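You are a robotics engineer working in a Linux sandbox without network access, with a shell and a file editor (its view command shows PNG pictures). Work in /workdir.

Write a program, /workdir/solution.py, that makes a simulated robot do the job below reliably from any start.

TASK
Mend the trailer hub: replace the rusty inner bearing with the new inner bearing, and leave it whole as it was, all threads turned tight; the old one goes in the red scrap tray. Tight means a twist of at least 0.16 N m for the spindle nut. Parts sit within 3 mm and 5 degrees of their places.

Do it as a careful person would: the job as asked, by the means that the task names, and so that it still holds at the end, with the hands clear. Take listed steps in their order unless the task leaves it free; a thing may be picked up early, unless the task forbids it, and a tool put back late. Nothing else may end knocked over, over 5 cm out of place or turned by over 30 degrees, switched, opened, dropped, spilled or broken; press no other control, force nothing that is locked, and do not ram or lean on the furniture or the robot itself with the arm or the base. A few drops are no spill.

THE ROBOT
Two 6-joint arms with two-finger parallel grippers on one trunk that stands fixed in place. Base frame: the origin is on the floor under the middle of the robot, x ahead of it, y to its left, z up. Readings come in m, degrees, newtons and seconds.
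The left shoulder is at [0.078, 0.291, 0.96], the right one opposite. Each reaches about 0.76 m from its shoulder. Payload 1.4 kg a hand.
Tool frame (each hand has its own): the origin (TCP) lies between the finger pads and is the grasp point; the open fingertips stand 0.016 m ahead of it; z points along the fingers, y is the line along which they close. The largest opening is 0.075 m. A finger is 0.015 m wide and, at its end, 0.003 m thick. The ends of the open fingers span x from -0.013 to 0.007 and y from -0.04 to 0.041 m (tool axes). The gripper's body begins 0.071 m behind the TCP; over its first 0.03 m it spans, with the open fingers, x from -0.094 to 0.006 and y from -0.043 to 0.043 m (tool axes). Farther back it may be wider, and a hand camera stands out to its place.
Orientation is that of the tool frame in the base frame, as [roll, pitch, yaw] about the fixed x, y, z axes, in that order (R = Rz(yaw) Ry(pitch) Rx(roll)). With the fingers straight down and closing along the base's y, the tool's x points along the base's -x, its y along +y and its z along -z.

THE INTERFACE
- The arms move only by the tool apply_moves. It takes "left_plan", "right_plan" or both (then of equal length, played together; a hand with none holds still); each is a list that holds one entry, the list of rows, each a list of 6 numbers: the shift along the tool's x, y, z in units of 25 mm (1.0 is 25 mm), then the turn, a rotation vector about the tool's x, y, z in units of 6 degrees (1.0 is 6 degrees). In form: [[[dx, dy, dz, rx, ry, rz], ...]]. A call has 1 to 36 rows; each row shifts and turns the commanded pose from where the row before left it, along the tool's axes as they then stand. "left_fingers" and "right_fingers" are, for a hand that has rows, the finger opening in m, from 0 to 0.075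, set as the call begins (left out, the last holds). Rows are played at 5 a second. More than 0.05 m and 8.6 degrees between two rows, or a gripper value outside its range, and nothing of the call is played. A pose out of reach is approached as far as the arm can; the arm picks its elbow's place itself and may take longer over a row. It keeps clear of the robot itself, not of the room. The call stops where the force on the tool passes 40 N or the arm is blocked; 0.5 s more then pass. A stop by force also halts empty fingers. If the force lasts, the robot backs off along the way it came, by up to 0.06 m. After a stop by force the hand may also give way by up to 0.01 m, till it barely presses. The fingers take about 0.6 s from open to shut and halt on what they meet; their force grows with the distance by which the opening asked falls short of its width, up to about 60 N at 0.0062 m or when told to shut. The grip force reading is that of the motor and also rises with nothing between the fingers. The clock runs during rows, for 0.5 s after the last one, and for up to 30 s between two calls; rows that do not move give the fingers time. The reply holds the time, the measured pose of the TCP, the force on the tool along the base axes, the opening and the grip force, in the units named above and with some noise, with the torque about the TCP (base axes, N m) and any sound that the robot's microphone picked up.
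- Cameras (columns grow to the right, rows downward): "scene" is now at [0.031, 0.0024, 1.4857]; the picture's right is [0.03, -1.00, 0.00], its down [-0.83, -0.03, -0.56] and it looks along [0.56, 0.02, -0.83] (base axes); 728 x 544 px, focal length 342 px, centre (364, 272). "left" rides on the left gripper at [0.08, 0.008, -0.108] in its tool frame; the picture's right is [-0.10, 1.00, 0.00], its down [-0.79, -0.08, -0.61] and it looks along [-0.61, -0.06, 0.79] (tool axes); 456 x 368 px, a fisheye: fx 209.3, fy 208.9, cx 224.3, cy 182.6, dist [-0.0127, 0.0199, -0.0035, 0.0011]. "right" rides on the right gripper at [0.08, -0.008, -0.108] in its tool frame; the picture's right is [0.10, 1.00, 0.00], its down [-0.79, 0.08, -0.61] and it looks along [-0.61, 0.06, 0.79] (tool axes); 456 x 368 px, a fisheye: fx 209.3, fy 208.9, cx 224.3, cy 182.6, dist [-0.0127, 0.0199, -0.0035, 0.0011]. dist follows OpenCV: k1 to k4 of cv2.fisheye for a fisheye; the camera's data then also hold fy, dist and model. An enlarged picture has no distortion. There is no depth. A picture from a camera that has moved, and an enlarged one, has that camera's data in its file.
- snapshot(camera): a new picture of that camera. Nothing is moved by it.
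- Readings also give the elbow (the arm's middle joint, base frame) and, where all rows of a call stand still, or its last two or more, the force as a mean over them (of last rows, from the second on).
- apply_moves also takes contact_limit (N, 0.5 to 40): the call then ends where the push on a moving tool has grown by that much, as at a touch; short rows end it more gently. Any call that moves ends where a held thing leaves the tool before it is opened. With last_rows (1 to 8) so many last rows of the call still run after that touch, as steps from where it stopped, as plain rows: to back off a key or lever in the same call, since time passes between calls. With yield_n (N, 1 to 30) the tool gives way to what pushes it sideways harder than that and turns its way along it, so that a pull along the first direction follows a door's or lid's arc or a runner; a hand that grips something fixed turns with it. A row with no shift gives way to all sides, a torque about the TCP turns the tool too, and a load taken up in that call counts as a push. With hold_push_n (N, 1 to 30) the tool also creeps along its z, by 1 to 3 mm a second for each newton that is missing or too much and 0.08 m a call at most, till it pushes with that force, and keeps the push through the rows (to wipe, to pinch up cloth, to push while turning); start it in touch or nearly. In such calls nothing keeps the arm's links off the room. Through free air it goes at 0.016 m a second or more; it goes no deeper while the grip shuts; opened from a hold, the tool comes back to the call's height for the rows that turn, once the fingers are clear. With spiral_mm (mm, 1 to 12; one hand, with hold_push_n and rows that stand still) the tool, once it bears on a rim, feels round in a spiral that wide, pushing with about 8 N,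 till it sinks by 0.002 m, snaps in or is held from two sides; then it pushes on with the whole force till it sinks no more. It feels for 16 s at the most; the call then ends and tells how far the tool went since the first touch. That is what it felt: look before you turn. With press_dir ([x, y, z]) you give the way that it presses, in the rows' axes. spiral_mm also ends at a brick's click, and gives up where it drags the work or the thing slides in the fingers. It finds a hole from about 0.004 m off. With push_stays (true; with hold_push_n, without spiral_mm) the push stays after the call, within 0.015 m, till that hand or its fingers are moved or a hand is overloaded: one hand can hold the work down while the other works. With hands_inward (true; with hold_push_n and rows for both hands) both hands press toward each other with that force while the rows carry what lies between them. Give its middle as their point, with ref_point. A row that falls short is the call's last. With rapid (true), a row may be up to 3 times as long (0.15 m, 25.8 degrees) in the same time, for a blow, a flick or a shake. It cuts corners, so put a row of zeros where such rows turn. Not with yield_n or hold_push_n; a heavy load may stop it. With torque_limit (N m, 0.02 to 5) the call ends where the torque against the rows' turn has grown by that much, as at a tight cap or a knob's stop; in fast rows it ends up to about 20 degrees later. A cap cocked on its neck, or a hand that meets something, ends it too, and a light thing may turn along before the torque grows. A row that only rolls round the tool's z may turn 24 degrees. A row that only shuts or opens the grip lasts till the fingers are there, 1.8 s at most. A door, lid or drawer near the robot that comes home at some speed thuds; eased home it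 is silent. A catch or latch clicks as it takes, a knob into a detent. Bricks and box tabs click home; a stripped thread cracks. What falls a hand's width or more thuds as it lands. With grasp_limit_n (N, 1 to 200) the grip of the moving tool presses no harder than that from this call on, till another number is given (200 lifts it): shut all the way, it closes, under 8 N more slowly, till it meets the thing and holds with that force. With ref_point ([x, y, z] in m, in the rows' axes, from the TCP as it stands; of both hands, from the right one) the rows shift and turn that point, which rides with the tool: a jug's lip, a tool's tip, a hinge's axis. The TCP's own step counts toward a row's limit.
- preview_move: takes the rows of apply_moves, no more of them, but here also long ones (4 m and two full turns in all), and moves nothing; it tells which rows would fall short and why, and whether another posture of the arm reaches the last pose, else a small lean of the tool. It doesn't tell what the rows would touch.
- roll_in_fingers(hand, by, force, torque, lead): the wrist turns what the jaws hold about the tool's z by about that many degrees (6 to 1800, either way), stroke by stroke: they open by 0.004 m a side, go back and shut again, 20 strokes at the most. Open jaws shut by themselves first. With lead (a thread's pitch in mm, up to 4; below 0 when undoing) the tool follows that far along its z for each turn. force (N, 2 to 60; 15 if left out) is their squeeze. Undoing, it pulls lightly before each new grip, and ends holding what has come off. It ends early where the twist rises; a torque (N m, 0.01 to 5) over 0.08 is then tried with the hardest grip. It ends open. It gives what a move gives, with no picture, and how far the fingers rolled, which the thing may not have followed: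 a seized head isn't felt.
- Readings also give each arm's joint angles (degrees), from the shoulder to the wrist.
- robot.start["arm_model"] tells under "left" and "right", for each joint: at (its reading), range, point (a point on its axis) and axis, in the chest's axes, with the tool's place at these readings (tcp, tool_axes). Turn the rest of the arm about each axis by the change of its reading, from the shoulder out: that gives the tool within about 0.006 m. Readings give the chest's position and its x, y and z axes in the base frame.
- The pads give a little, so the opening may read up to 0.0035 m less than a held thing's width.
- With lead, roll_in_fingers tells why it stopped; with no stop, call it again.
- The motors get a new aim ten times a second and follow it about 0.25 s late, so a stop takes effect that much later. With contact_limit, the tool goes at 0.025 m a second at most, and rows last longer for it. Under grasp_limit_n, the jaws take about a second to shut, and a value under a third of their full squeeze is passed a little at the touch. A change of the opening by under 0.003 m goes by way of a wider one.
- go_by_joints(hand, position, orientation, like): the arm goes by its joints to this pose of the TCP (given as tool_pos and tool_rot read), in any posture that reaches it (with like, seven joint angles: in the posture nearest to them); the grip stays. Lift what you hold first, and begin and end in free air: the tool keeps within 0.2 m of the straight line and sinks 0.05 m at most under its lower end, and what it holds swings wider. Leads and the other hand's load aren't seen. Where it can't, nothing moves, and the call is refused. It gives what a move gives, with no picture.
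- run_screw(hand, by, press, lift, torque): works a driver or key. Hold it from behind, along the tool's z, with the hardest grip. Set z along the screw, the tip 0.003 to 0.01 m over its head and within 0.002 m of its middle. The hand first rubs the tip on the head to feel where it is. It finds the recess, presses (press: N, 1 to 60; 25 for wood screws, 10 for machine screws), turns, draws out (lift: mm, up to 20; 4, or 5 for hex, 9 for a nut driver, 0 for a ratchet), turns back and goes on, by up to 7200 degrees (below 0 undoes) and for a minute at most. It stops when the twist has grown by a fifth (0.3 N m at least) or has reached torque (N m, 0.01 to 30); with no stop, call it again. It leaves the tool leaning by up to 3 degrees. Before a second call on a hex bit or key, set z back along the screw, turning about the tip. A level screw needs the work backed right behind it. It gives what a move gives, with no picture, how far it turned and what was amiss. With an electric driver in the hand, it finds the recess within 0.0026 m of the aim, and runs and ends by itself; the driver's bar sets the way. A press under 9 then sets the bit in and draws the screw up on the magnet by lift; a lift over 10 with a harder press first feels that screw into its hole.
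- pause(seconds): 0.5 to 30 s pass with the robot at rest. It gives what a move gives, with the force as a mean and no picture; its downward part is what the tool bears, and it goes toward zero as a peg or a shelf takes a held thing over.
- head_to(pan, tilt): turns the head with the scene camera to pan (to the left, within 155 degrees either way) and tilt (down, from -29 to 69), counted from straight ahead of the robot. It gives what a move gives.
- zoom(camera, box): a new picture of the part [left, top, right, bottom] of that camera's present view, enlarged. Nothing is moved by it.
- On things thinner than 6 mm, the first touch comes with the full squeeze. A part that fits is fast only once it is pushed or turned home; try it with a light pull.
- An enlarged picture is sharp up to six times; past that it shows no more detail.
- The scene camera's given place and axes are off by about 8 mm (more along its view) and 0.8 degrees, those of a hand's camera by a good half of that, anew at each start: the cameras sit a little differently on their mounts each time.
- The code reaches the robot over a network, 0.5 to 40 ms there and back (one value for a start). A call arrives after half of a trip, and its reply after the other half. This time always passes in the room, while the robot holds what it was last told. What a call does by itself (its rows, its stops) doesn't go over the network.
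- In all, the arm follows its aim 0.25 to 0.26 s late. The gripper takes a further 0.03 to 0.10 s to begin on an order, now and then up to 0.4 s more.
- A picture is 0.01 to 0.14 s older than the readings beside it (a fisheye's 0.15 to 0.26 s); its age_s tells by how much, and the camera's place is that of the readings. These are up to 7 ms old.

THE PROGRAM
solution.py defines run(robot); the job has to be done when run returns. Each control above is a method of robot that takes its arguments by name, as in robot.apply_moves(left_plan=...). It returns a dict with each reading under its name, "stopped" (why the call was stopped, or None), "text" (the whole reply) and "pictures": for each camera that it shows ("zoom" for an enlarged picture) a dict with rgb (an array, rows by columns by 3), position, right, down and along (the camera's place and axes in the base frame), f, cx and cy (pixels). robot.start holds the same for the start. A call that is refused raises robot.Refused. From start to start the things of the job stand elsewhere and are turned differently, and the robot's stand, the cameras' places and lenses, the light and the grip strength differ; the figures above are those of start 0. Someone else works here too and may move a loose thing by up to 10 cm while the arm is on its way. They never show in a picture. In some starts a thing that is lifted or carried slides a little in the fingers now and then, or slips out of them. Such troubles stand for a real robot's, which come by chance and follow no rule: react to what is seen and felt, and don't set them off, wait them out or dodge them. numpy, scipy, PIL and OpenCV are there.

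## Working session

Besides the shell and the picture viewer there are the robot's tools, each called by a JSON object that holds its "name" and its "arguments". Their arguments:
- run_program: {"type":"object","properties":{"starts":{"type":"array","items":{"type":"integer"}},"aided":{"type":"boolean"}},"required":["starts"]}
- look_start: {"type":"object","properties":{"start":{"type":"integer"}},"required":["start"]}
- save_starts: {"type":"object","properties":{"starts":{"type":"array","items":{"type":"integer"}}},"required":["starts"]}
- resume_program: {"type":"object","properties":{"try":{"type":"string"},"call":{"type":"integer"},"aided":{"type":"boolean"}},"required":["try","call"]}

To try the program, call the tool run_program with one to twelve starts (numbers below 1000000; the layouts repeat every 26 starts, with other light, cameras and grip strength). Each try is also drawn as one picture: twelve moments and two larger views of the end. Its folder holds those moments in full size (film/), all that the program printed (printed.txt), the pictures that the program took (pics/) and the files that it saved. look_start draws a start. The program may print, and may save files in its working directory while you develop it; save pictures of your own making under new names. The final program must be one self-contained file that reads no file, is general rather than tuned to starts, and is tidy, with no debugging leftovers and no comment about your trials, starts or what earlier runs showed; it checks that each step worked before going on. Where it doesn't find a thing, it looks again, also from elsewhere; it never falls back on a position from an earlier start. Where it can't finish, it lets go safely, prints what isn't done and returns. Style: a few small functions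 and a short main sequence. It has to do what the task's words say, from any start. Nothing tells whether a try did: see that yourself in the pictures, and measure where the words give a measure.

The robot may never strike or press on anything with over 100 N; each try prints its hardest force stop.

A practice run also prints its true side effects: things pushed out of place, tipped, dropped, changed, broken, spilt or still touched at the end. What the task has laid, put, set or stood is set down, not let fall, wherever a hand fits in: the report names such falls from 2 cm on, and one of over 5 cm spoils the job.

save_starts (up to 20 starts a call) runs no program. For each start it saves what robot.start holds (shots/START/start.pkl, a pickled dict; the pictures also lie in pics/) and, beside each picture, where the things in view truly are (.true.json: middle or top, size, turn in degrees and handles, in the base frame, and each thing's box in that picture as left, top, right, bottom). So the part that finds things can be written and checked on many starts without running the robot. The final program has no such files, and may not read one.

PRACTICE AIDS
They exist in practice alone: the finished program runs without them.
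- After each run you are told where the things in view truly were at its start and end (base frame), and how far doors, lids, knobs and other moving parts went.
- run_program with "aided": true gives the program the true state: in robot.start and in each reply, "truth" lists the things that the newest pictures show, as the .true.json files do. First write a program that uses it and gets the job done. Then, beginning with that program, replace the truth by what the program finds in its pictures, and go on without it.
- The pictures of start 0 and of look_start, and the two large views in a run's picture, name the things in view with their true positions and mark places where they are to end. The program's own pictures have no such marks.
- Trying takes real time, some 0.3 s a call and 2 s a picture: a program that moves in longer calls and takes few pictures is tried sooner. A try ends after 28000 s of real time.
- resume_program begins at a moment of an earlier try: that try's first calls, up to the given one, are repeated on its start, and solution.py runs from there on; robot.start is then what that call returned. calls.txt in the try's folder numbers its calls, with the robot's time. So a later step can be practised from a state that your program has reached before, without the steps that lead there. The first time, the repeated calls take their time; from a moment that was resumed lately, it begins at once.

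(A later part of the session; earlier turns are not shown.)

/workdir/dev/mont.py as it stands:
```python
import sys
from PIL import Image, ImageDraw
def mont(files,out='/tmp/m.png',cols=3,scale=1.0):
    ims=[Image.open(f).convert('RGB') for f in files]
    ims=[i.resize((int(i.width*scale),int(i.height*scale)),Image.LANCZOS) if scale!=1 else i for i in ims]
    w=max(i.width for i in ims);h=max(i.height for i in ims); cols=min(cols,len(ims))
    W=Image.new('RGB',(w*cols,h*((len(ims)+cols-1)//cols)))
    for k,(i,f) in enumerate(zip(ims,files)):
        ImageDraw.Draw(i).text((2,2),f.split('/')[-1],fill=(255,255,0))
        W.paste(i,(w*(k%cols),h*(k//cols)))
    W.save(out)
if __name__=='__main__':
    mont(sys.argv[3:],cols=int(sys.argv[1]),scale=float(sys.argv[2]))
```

{"name": "resume_program", "arguments": {"try": "014_start6", "call": 142, "aided": true}}

```text
start 6: the program ran to its end; ended at 332 s after 146 calls; force stops 0; side effects: none; picture: runs/015_start6/film.png
truly, at the start (base frame, m): new inner bearing middle [0.496, -0.043, 0.758], turned 50.0 degrees; four stud aluminum hub middle [0.54, 0.115, 0.805], turned -90.0 degrees; tall dust cap middle [0.54, 0.115, 0.843], turned -90.0 degrees; scrap top [0.435, -0.175, 0.753], turned -90.0 degrees; red scrap tray middle [0.435, -0.175, 0.761], turned -90.0 degrees; hub job board middle [0.505, 0.115, 0.748], turned -90.0 degrees; spindle stand middle [0.54, 0.115, 0.805], turned -90.0 degrees
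truly, at the end (base frame, m): new inner bearing middle [0.496, -0.043, 0.758], turned 50.0 degrees; four stud aluminum hub middle [0.539, 0.115, 0.805], turned -90.0 degrees; small outer bearing middle [0.394, 0.176, 0.758], turned -82.0 degrees; gold thrust washer middle [0.395, 0.176, 0.77], turned -79.0 degrees; spindle nut middle [0.394, 0.312, 0.755], turned 30.0 degrees; red nut lock middle [0.397, 0.385, 0.755], turned -90.0 degrees; tall dust cap middle [0.562, 0.402, 0.776], turned -90.0 degrees; rusty inner bearing middle [0.539, 0.115, 0.79], turned -90.0 degrees; scrap top [0.435, -0.175, 0.753], turned -90.0 degrees; spindle stand middle [0.54, 0.115, 0.805], turned -90.0 degrees; hub job board middle [0.505, 0.115, 0.748], turned -90.0 degrees; red scrap tray middle [0.435, -0.175, 0.761], turned -90.0 degrees; hub leaflet middle [0.807, 0.207, 0.873], turned -85.0 degrees
```

```bash
cd /workdir; R=$(ls -d runs/* | tail -1); cat $R/log.txt | cut -c1-150; tail -1 $R/calls.txt; python3 dev/mont.py 4 .8 $(ls $R/pics/*zoom.png)
```

```text
217.1 servo 0 p [ -3.6   0.5 143.5] err [-1.1 -1.   1.3] [-0.8  0.9 -0.1]
220.8 servo 1 p [ -5.4   0.3 115.5] err [-2.8 -1.1 -0.7] [-0.6  0.5 -0.2]
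222.5 l p [ -5.3   1.  114.6] lag [-2.1 -0.6 -0.6] F [ 3.1 -1.2  1.3] [0.0, 0.03, -0.01] w 0.0295 29.3  
  look [85, 108] p [ -4.8   1.8 114.8] rot [-0.3  0.6  0. ]
224.5 l p [ -6.7   1.7 142.4] lag [-1.9 -0.1 -2.4] F [ 2.8 -0.1 -0.4] [0.0, 0.0, 0.04] w 0.0295 29.6  
  look [75, 125] p [ -6.7   0.9 142.8] rot [-0.2  0.9  0.1]
    T new inner bearing [0.496, -0.043, 0.758] [0.045, 0.045, 0.018] yaw 50.0 tilt 0 [0.749, 0.767]
    T four stud aluminum hub [0.539, 0.115, 0.805] [0.132, 0.132, 0.066] yaw -90.0 tilt 0 [0.772, 0.838]
    T small outer bearing [0.539, 0.115, 0.825] [0.041, 0.041, 0.019] yaw -90.0 tilt 0 [0.816, 0.835]
    T gold thrust washer [0.539, 0.115, 0.837] [0.038, 0.038, 0.004] yaw -90.0 tilt 0 [0.835, 0.839]
    T spindle nut [0.538, 0.114, 0.88] [0.035, 0.03, 0.013] yaw 30.0 tilt 0 [0.873, 0.886]
    T tall dust cap [0.562, 0.402, 0.776] [0.055, 0.055, 0.054] yaw -90.0 tilt 0 [0.749, 0.803]
231.3 servo 0 p [-148.7  197.6   25.3] err [-6.1 -3.9 -2.5] [-0.5  1.1 -0.1]
233.2 l p [-148.5  198.    18.7] lag [0. 0. 0.] F [-0.1 -0.6  1.9] [0.06, -0.01, 0.04] w 0.0295 29.1 stopped in row 6 (le 
  look [7, 107] p [-147.4  201.6   16.6] rot [-0.7  0.9 -0.2]
234.8 l p [-148.5  200.3   16.8] lag [-1.1 -1.3  0.2] F [-1.3 -0.9  1.8] [0.02, 0.05, 0.01] w 0.0453 0.1  
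    T spindle nut [0.394, 0.312, 0.755] [0.035, 0.03, 0.013] yaw 30.0 tilt 0 [0.749, 0.762]
    T red nut lock [0.397, 0.385, 0.755] [0.027, 0.027, 0.012] yaw -90.0 tilt 0 [0.749, 0.761]
245.8 servo 0 p [ -1.9  -1.3 140.4] err [ 1.  -1.3 -1.8] [ 0.5  0.  -0.1]
249.5 servo 1 p [  2.3   0.3 105.9] err [3.3 0.3 1.8] [ 0.  -0.4  0.2]
251.9 l p [ 13.5  -2.4 107.6] lag [14.3 -2.4  3.5] F [ 4.5 -1.   1.8] [0.04, 0.03, 0.01] w 0.0 15.7  
253.1 l p [  4.1  -0.3 104.8] lag [ 4.9 -0.3  0.7] F [-3.6  1.3  0.4] [-0.01, -0.03, 0.05] w 0.0515 0.2  
256.4 servo 1 p [  0.4   0.6 101.4] err [ 1.4  0.6 -1.2] [ 0.2 -0.   0.2]
258.8 l p [ 14.2  -1.  106.2] lag [15.5 -1.1  3.7] F [ 6.  -0.2  0.5] [-0.01, 0.02, -0.01] w 0.0 33.4  
260.0 l p [  3.5  -0.1 101.7] lag [ 4.8 -0.2 -0.8] F [ 1.8 -0.8 -0.2] [0.01, -0.05, 0.03] w 0.0517 0.0  
263.3 servo 1 p [  1.5   0.6 100.9] err [ 2.5  0.6 -0.2] [ 0.  -0.4  0.2]
264.5 l p [ 0.5  1.4 99.7] lag [ 1.7  1.2 -1.1] F [-1.3  0.2 -0.9] [0.02, -0.05, 0.02] w 0.0396 26.1  
265.5 l p [  1.1  -0.2 101.2] lag [ 2.3 -0.4  0.4] F [-2.3  1.9 -0.3] [0.0, 0.01, -0.01] w 0.0517 0.1  
268.8 servo 1 p [  0.6  -0.2 100.7] err [ 1.6 -0.2 -1.4] [ 0.1 -0.   0.1]
271.4 l p [ 13.9  -1.7 105.3] lag [15.1 -1.1  3.5] F [1.4 0.1 0.6] [0.03, -0.06, 0.03] w 0.0007 0.3  
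272.7 l p [  3.6   0.5 102.1] lag [4.8 1.1 0.3] F [ 0.9 -0.7 -0.5] [0.02, -0.01, 0.02] w 0.0524 0.1  
  look [82, 95] p [  3.9   1.8 102.2] rot [ 0.5 -0.8  0.3]
275.3 l p [  6.3   2.2 142.8] lag [2.4 0.4 0.6] F [-2.7  0.4 -0.8] [0.0, -0.04, -0.03] w 0.0524 0.0  
  look [47, 111] p [  6.1  -0.  143.2] rot [ 0.  -0.4  0. ]
    T small outer bearing [0.539, 0.115, 0.825] [0.041, 0.041, 0.019] yaw -81.0 tilt 0 [0.816, 0.835]
    T gold thrust washer [0.539, 0.115, 0.837] [0.038, 0.038, 0.004] yaw -79.0 tilt 0 [0.835, 0.839]
281.6 servo 0 p [-142.   131.1   25.2] err [ 1.   1.1 -1.1] [0.1 0.5 0.2]
283.5 l p [-141.4  131.2   18.4] lag [0. 0. 0.] F [0.2 0.7 1.9] [0.01, 0.05, 0.01] w 0.0524 0.0 stopped in row 6 (le 
  look [0, 117] p [-140.9  130.7   18.1] rot [0.  0.  0.3]
284.9 l p [-140.9  130.7   18.1] lag [0. 0. 0.] F [0.4 0.9 1.7] [-0.01, 0.02, 0.01] w 0.0524 0.2  
295.5 servo 0 p [ -3.4  -1.8 141.6] err [-0.5 -1.8 -0.7] [ 0.1 -0.3 -0.2]
297.9 servo 1 p [-2.6 -0.1 95.2] err [ 0.3 -0.1 -0.1] [-0.  -0.1  0.2]
299.4 l p [ 3.9 -1.2 96. ] lag [ 6.7 -1.5  0.6] F [-1.4  0.6 -0.7] [0.04, -0.07, 0.04] w 0.0372 26.1  
300.3 l p [-1.4  0.4 93.3] lag [ 1.4  0.1 -2.1] F [ 1.8 -0.4 -0.6] [0.02, -0.06, 0.03] w 0.0552 0.1  
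303.8 servo 1 p [-3.4  1.9 91.4] err [-0.5  1.9 -2.4] [ 0.3 -0.1  0.3]
305.2 l p [-3.1  0.7 92.2] lag [ 0.   0.7 -1.6] F [ 3.3 -1.9  0. ] [0.09, -0.02, 0.05] w 0.0491 29.2  
306.4 l p [-3.6  0.2 92.9] lag [-0.5  0.2 -0.9] F [-0.8  0.8 -0.6] [0.01, 0.03, 0.01] w 0.055 0.1  
307.4 servo 0 p [-3.1 -0.  94.1] err [-0.2 -0.  -0.7] [-0.2 -0.4  0.2]
308.8 l p [-3.1  0.5 94.8] lag [-0.1  0.8 -0.2] F [ 1.1 -0.6  3.5] [0.04, 0.0, 0.0] w 0.0403 28.4  
  look [81, 96] p [-3.4  0.3 95.3] rot [-0.  -0.3  0. ]
312.0 l p [ -4.7   0.5 153.3] lag [-1.3  0.2 -2. ] F [-1.5  0.3 -1.6] [-0.04, -0.07, -0.02] w 0.0403 29.1  
  look [68, 110] p [ -2.    0.6 152.8] rot [-0.1  0.6 -0.2]
    T small outer bearing [0.538, 0.116, 0.883] [0.041, 0.041, 0.019] yaw -83.0 tilt 0 [0.873, 0.893]
    T gold thrust washer [0.539, 0.115, 0.895] [0.038, 0.038, 0.004] yaw -80.0 tilt 0 [0.892, 0.897]
    T rusty inner bearing [0.539, 0.115, 0.79] [0.045, 0.045, 0.018] yaw -90.0 tilt 0 [0.781, 0.799]
318.2 servo 0 p [-144.3   59.8   35.8] err [-1.3 -0.2 -0.4] [-0.1  1.  -0.1]
320.1 l p [-145.    60.2   27.8] lag [0. 0. 0.] F [-2.3  0.9  1.8] [-0.02, -0.01, 0.0] w 0.0403 29.1 stopped in row 7 (le 
  look [19, 124] p [-144.2   61.5   28.1] rot [ 0.2  0.6 -0. ]
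321.7 l p [-144.3   61.6   27.7] lag [-0.1  0.1 -0.4] F [ 0.9 -0.3 -0.5] [-0.02, 0.05, 0.0] w 0.0552 0.0  
    T small outer bearing [0.394, 0.176, 0.758] [0.041, 0.041, 0.019] yaw -82.0 tilt 0 [0.749, 0.768]
    T gold thrust washer [0.395, 0.176, 0.77] [0.038, 0.038, 0.004] yaw -79.0 tilt 0 [0.768, 0.772]
331.7 servo 0 p [ -2.4   0.9 143.5] err [0.5 0.9 1.2] [-0.3 -0.8  0.1]
288 331.8 s zoom
```

View /tmp/m.png

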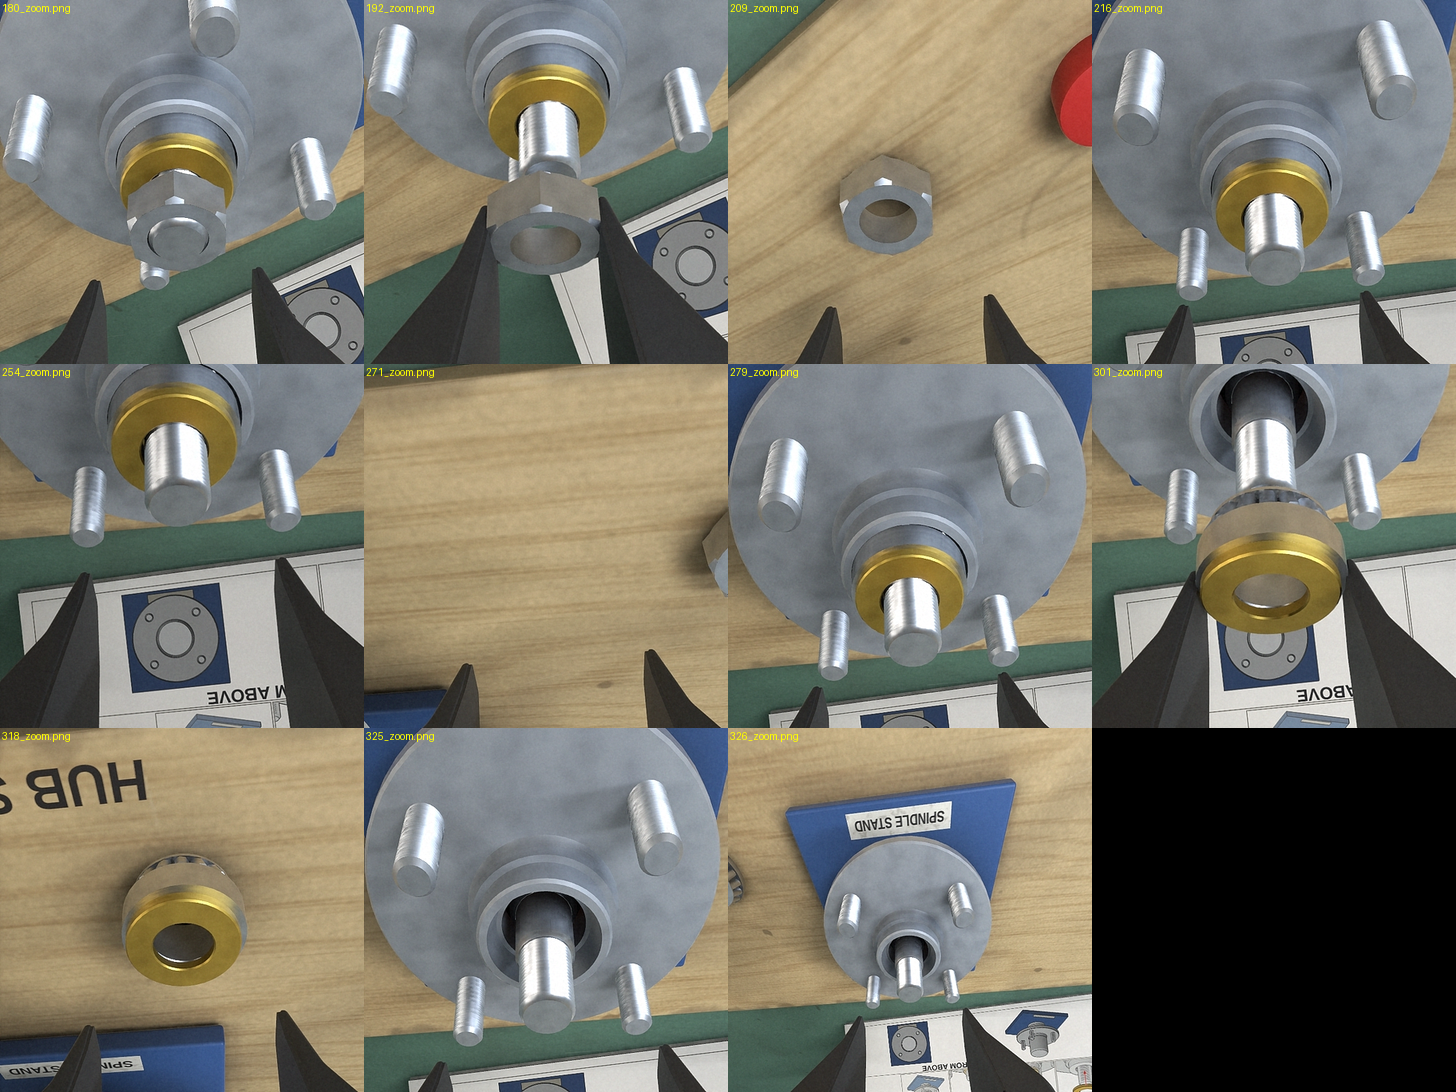

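```bash
cd /workdir; ls; ls dev runs; cat dev/lib0.py
```

```text
dev
pics
runs
shots
solution.py
start0
dev:
exp1.py
exp2.py
exp3.py
exp4.py
exp5.py
exp6.py
exp7.py
exp8.py
exp9.py
fit0.py
kin.py
lib0.py
mont.py
vis.py

runs:
001_start0
004_start0
005_start0
005_start1
005_start5
006_start0
007_start1
008_start1
009_start1
010_start0
011_start0
012_start0
013_start0
014_start6
015_start6
import numpy as np, cv2, pickle
from scipy.spatial.transform import Rotation as Rot
np.set_printoptions(precision=1,suppress=True,linewidth=200)
LOGF=open('log.txt','a') if __name__!='lib0' else None
def log(*a):
    print(*a,file=LOGF,flush=True)
def rot(v): return Rot.from_rotvec(v).as_matrix()
def rotvec(R): return Rot.from_matrix(R).as_rotvec()
def V(*a): return np.array(a,float)
DOWN=np.diag([-1.,1,-1]); UP=V(0,0,1)
def ori(yaw,tilt=0): return rot([0,0,np.radians(yaw)])@rot([0,-np.radians(tilt),0])@DOWN
class Pic:
    def __init__(s,d):
        s.d=d; s.rgb=d['rgb']; s.p=np.array(d['position']); s.R=Rot.from_matrix(np.array([d['right'],d['down'],d['along']]).T).as_matrix()
    def px(s,X,pose=None):
        p,R=pose or (s.p,s.R); d=s.d; Y=(np.asarray(X)-p)@R
        if d.get('model')=='fisheye':
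            r=np.hypot(Y[...,0],Y[...,1]); th=np.arctan2(r,Y[...,2]); k=d['dist']
            td=th*(1+k[0]*th**2+k[1]*th**4+k[2]*th**6+k[3]*th**8)/np.maximum(r,1e-9)
            return np.stack([d['cx']+d['f']*td*Y[...,0],d['cy']+d['fy']*td*Y[...,1]],-1)
        return np.stack([d['cx']+d['f']*Y[...,0]/Y[...,2],d['cy']+d['f']*Y[...,1]/Y[...,2]],-1)
    def ray(s,U):
        U=np.asarray(U,float); d=s.d
        return np.stack([(U[...,0]-d['cx'])/d['f'],(U[...,1]-d['cy'])/d['f'],np.ones(U.shape[:-1])],-1)@s.R.T
    def onz(s,U,z):
        r=s.ray(U); return s.p+r*((z-s.p[2])/r[...,2:])
def chroma(rgb):
    L=np.log(rgb.astype(np.float32)+6)
    return np.dstack([L[...,0]-L[...,1],L[...,2]-L[...,1],L[...,1]])
def sample(img,U):
    return cv2.remap(img,(U[...,0]-.5).astype(np.float32),(U[...,1]-.5).astype(np.float32),cv2.INTER_LINEAR,borderMode=cv2.BORDER_CONSTANT,borderValue=0)
def box_outline(c,a,b,z0,z1,eye,step):
    X=[];T=[];O=[]
    for ax,sg in [(0,1),(0,-1),(1,1),(1,-1)]:
        h=[a/2,b/2]; t=np.arange(-h[1-ax]+step,h[1-ax]-step/2,step)
        P=np.zeros((len(t),3)); P[:,ax]=c[ax]+sg*h[ax]; P[:,1-ax]=c[1-ax]+t
        P[:,2]=z0 if sg*(eye[ax]-P[0,ax])>0 else z1
        X.append(P); T.append(np.tile(np.eye(3)[1-ax],(len(t),1))); O.append(np.tile(sg*np.eye(3)[ax],(len(t),1)))
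    return np.vstack(X),np.vstack(T),np.vstack(O)
def normals(pic,X,T,O):
    U=pic.px(X); t=pic.px(X+1e-4*T)-U; n=np.c_[t[:,1],-t[:,0]]; n/=np.linalg.norm(n,axis=1)[:,None]+1e-12
    n*=np.sign(((pic.px(X+1e-4*O)-U)*n).sum(1))[:,None]
    return U,n
def bump(pose,x): return pose[0]+x[:3],rot(x[3:])@pose[1]
def locate(pic,reaches=(24,12,6,3,2)):
    "job frame: origin on spindle axis at board top"
    rgb=cv2.GaussianBlur(pic.rgb.astype(np.float32),(0,0),.6)
    ch=chroma(rgb)
    wood0=(ch[...,0]>0.02)&(ch[...,0]<.4)&(ch[...,1]<-.2)&(ch[...,2]>4.1)
    ch=ch-np.median(ch[wood0],0)
    wood=(np.abs(ch[...,0])<.13)&(np.abs(ch[...,1])<.2)&(ch[...,2]>-1.0)
    blue=(ch[...,0]<-.35)&(ch[...,1]>.65)
    green=(ch[...,0]<-.28)&(ch[...,1]<.5)&(ch[...,2]>-1.4)
    cls=np.dstack([wood,blue,green]).astype(np.float32)
    for reach in reaches:
        A=[]; pose=(pic.p,pic.R)
        for (cc,a,b,z0,z1,step,ci,co) in [([0,0],.15,.15,0,.0115,.003,1,0),([-.035,0],.33,.8,-.009,0,.008,0,2)]:
            X,T,O=box_outline(cc,a,b,z0,z1,pose[0],step)
            U,n=normals(pic,X,T,O)
            s=np.arange(-reach-5,reach+5.01,.5)
            G=U[:,None]+s[None,:,None]*n[:,None]
            C=sample(cls,G); P=sample(rgb,G)
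            idx=np.arange(10,len(s)-10)
            ins=np.mean([C[:,idx-k,ci] for k in range(4,10)],0); out=np.mean([C[:,idx+k,co] for k in range(4,10)],0)
            dv=P[:,idx+5]-P[:,idx-5]; dv/=np.linalg.norm(dv,axis=2,keepdims=True)+1e-6
            g=((P[:,idx+1]-P[:,idx-1])*dv).sum(2)
            sc=g*(ins>.6)*(out>.6)
            j=np.clip(sc.argmax(1),1,len(idx)-2); i=np.arange(len(j))
            ok=(sc[i,j]>4)&(((X-pose[0])@pose[1])[:,2]>0.2*np.linalg.norm(X-pose[0],axis=1))
            a_,b_,c_=g[i,j-1],g[i,j],g[i,j+1]; off=s[idx[j]]+.5*np.clip(.5*(a_-c_)/np.minimum(a_-2*b_+c_,-1e-6),-1,1)
            A.append((X[ok],(U+off[:,None]*n)[ok],n[ok]))
        X,M,n=[np.vstack(a) for a in zip(*A)]
        for it in range(6):
            f=lambda x:((pic.px(X,bump(pose,x))-M)*n).sum(1)
            r=f(np.zeros(6)); Jm=np.array([(f(np.eye(6)[k]*1e-5)-r)/1e-5 for k in range(6)]).T
            sg=max(.3,reach/4/(1+it)); wt=1/(1+(r/sg)**2)
            H=Jm.T@(Jm*wt[:,None])
            pose=bump(pose,-np.linalg.solve(H+np.diag([1/.02**2]*3+[1/.1**2]*3),Jm.T@(wt*r)))
        pic.p,pic.R=pose
    return [len(a[0]) for a in A],round(np.median(np.abs(r)),2)
def rows_to(p0,R0,p1,R1,step=.025,ang=6,n=None):
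    w=rotvec(R0.T@R1)
    n=n or int(max(1,np.ceil(np.linalg.norm(p1-p0)/step),np.ceil(np.degrees(np.linalg.norm(w))/ang)))
    return [list(np.r_[(R0@rot(w*i/n)).T@(p1-p0)/n/.025,np.degrees(w)/n/6]) for i in range(n)]
class Hand:
    def __init__(s,robot,name,origin):
        s.robot,s.name=robot,name; s.take(robot.start); s.cmd=s.read
        s.quiet=False; s.aim=np.eye(3); s.dp=-origin; s.dR=np.eye(3)
        s.eye=V(.0797,.008 if name=='left' else -.008,-.1083)
        g=1 if name=='left' else -1
        s.eyeR=Rot.from_matrix([[-.0975*g,-.7873,-.6087],[.9952,-.0774*g,-.0594*g],[0,-.6118,.7911]]).as_matrix()
    def take(s,r):
        s.r=r; h=s.name
        s.read=np.array(r[h+'_tool_pos']), Rot.from_euler('xyz',r[h+'_tool_rot'],degrees=True).as_matrix()
        s.width=r[h+'_width']; s.F=np.array(r[h+'_wrist_force'])
    @property
    def p(s): return s.read[0]+s.dp
    @property
    def R(s): return s.dR@s.read[1]
    def play(s,rows,fingers=None,**kw):
        if fingers is not None: kw[s.name+'_fingers']=fingers
        r=s.robot.apply_moves(**{s.name+'_plan':[rows]},**kw); s.take(r)
        if r['stopped']: s.cmd=s.read
        if r['stopped'] and 'as much as was asked' not in r['stopped'] and 'torque' not in r['stopped']: log('ABORT',r['t'],r['stopped'],s.p); raise SystemExit
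        h=s.name
        if not s.quiet: log(f"{r['t']} {h[0]} p",s.p*1000,'lag',(s.read[0]-s.cmd[0])*1000,'F',s.F,r[h+'_wrist_torque'],'w',s.width,r[h+'_grasp_force'],(r['stopped'] or '')[:20],{k:v for k,v in r.items() if not k.startswith(('left','right','chest','head','stopped')) and k not in('t','text','stopped','truth','pictures')} or '')
        return r
    def move(s,p,R=None,step=.025,rest=1,**kw):
        goal=(np.array(p)-s.dp,s.cmd[1] if R is None else s.dR.T@R)
        rows=rows_to(*s.cmd,*goal,step=step)+[[0]*6]*rest
        s.cmd=goal
        if R is not None: s.aim=R
        return s.play(rows,**kw)
    def shift(s,d,**kw): return s.move(s.cmd[0]+s.dp+d,**kw)
    def grip(s,w,n=4,**kw): return s.play([[0]*6]*n,fingers=w,**kw)
    def place(s,pic):
        pic.p,pic.R=s.p+s.R@s.eye,s.R@s.eyeR; return pic
    def look(s):
        pic=s.place(Pic(s.robot.snapshot(camera=s.name)['pictures'][s.name])); q=locate(pic); s.fish=pic
        R=pic.R@s.eyeR.T; s.dR=R@s.read[1].T; s.dp=pic.p-R@s.eye-s.read[0]
        if not s.quiet: log('  look',q[0],'p',s.p*1000,'rot',np.degrees(rotvec(s.R@s.aim.T)))
        return pic
    def zoom(s,X,size):
        u=s.place(s.fish).px(X); b=[int(round(v)) for v in (u[0]-size/2,u[1]-size/2,u[0]+size/2,u[1]+size/2)]
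        b=[max(b[0],0),max(b[1],0),min(b[2],456),min(b[3],368)]
        r=s.robot.zoom(camera=s.name,box=b); s.truth=r.get('truth')
        pic=s.place(Pic(r['pictures']['zoom'])); KEEP.append((pic.d,pic.p,pic.R,s.p,s.R,s.width)); return pic
    def servo(s,p,R,tol=.0007,n=4,**kw):
        s.quiet=True; s.move(p,R,**kw)
        for i in range(n):
            s.look(); e=p-s.p; w=rotvec(R@s.R.T)
            if np.linalg.norm(e)<tol and np.degrees(np.linalg.norm(w))<.5: break
            s.move(p,R,rest=2)
        else: s.look()
        s.quiet=False; log(s.r['t'],'servo',i,'p',s.p*1000,'err',(s.p-p)*1000,np.degrees(rotvec(s.R@R.T)))
KEEP=[]
SEEN={}
def truth(robot,h):
    for t in robot.snapshot(camera=h)['truth']:
        if SEEN.get(t['name'])!=t and t['name'] not in ('hub job board','hub leaflet','scrap','spindle stand','red scrap tray'): SEEN[t['name']]=t; log('    T',t['name'],t['centre'],t['size'],'yaw',t['yaw'],'tilt',t['tilt'],t['foot_top_z'])
TIP=V(.0065,.0019,.016)
def tip_pixel(pic,p,R):
    "pixel of the foremost point of the dark finger in the picture; p,R tool pose"
    g=cv2.GaussianBlur(pic.rgb.max(2),(0,0),1)
    lo,hi=np.percentile(g,[3,60])
    n,lab=cv2.connectedComponents((g<(lo+hi)/2+5).astype(np.uint8))
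    k=np.bincount(lab[-3][lab[-3]>0]).argmax()
    v,u=np.nonzero(lab==k); U=np.c_[u,v]+.5
    r=pic.ray(U)@R; e=(pic.p-p)@R
    Y=e+r*((TIP[0]-e[0])/r[:,:1])
    top=Y[:,2]>Y[:,2].max()-.0004
    y,z=Y[top,1].mean(),Y[:,2].max()
    return V(TIP[0],y,z)
def calibrate(s):
    s.grip(.075); s.look(); rays=[];P=[]
    for sg in (-1,1):
        X=V(TIP[0],sg*(s.width/2+TIP[1]),TIP[2]); pic=s.zoom(s.p+s.R@X,60)
        d=(tip_pixel(pic,s.p,s.R)-s.eye); rays.append(d/np.linalg.norm(d)); P.append(X)
    rays,P=np.array(rays),np.array(P)
    from scipy.optimize import least_squares
    def f(x):
        d=P-s.eye-x[:3]; d/=np.linalg.norm(d,axis=1)[:,None]
        return np.r_[(rays@rot(x[3:]).T-d).ravel()/.0005,x[:3]/.005,x[3:]/.006]
    x=least_squares(f,np.zeros(6),x_scale=.001).x
    s.eye=s.eye+x[:3]; s.eyeR=rot(x[3:])@s.eyeR
    log('calib',s.name,x[:3]*1000,np.degrees(x[3:]))
    s.look()
def tcp_for(xy,ztip,R,ahead=.003):
    f=-R[:,0].copy(); f[2]=0; f/=np.linalg.norm(f)
    return V(xy[0],xy[1],ztip)-ahead*f-R@V(.0065,0,.016)
def seat(L,depth,lim=4,step=.002):
    r=L.shift(V(0,0,-depth),step=step,contact_limit=lim,rest=0); return r
def take(L,xy,ztip,R,w,over,force=30):
    L.quiet=True; L.move(tcp_for(xy,ztip+over,R),R,fingers=w)
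    L.servo(tcp_for(xy,ztip+over,R),R,n=2); L.servo(tcp_for(xy,ztip,R),R,n=3)
    L.grip(0,n=6,grasp_limit_n=force)
def park(L,xy,ztip,R,w,high):
    L.quiet=True; p=L.p.copy(); L.move(V(p[0],p[1],high),step=.01)
    p=tcp_for(xy,ztip+.008,R); L.move(V(p[0],p[1],high),R); L.servo(p,R,n=1)
    seat(L,.016); L.look(); L.grip(w); truth(L.robot,L.name); L.quiet=True; L.shift(V(0,0,.05)); L.move(V(p[0],p[1],.15)); L.quiet=False
O=V(0,0)
class Swing:
    def __init__(s,L,lo,hi,z,tilt):
        s.L,s.lo,s.hi,s.tilt=L,lo,hi,tilt; s.a=np.linspace(lo,hi,5); C=[]
        for a in s.a:
            L.quiet=True; R=ori(a,tilt); L.move(tcp_for(O,z,R),R); L.look(); C.append(np.r_[L.dp,rotvec(L.dR)])
        s.fit=np.polyfit(s.a,C,2); log('swing',*[(c[:3]-C[0][:3])*1000 for c in C])
    def pose(s,a,z):
        c=np.polyval(s.fit,a); R=ori(a,s.tilt); s.L.dp,s.L.dR=c[:3],rot(c[3:])
        return tcp_for(O,z,R)-c[:3],rot(c[3:]).T@R
    def turn(s,a0,a1,z0,z1,per=8,**kw):
        L=s.L; n=int(np.ceil(abs(a1-a0)/per)) or 1; rows=[]
        for i in range(1,n+1):
            g=s.pose(a0+(a1-a0)*i/n,z0+(z1-z0)*i/n); rows+=rows_to(*L.cmd,*g,ang=8.5); L.cmd=g
        L.aim=ori(a1,s.tilt)
        return L.play(rows+[[0]*6],**kw)
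def start(robot):
    c=[np.array(t['centre']) for t in robot.snapshot(camera='scene')['truth'] if t['name']=='spindle stand'][0]; c[2]=.749
    L,Rh=Hand(robot,'left',c),Hand(robot,'right',c)
    L.quiet=Rh.quiet=True
    return c,L,Rh
def nut(robot):
    return [(t['foot_top_z'][0],t['centre'][2],t['yaw'],t['tilt']) for t in robot.snapshot(camera='left')['truth'] if t['name']=='spindle nut']
def resume(robot,c,cal):
    L,Rh=Hand(robot,'left',c),Hand(robot,'right',c); L.quiet=Rh.quiet=True
    L.eye=L.eye+np.array(cal[:3])/1000; L.eyeR=rot(np.radians(cal[3:]))@L.eyeR; L.look()
    return L,Rh
def side(Rh,X,size=110):
    Rh.quiet=True; Rh.look(); Rh.zoom(X,size)
def save(): pickle.dump(KEEP,open('keep.pkl','wb'))
```

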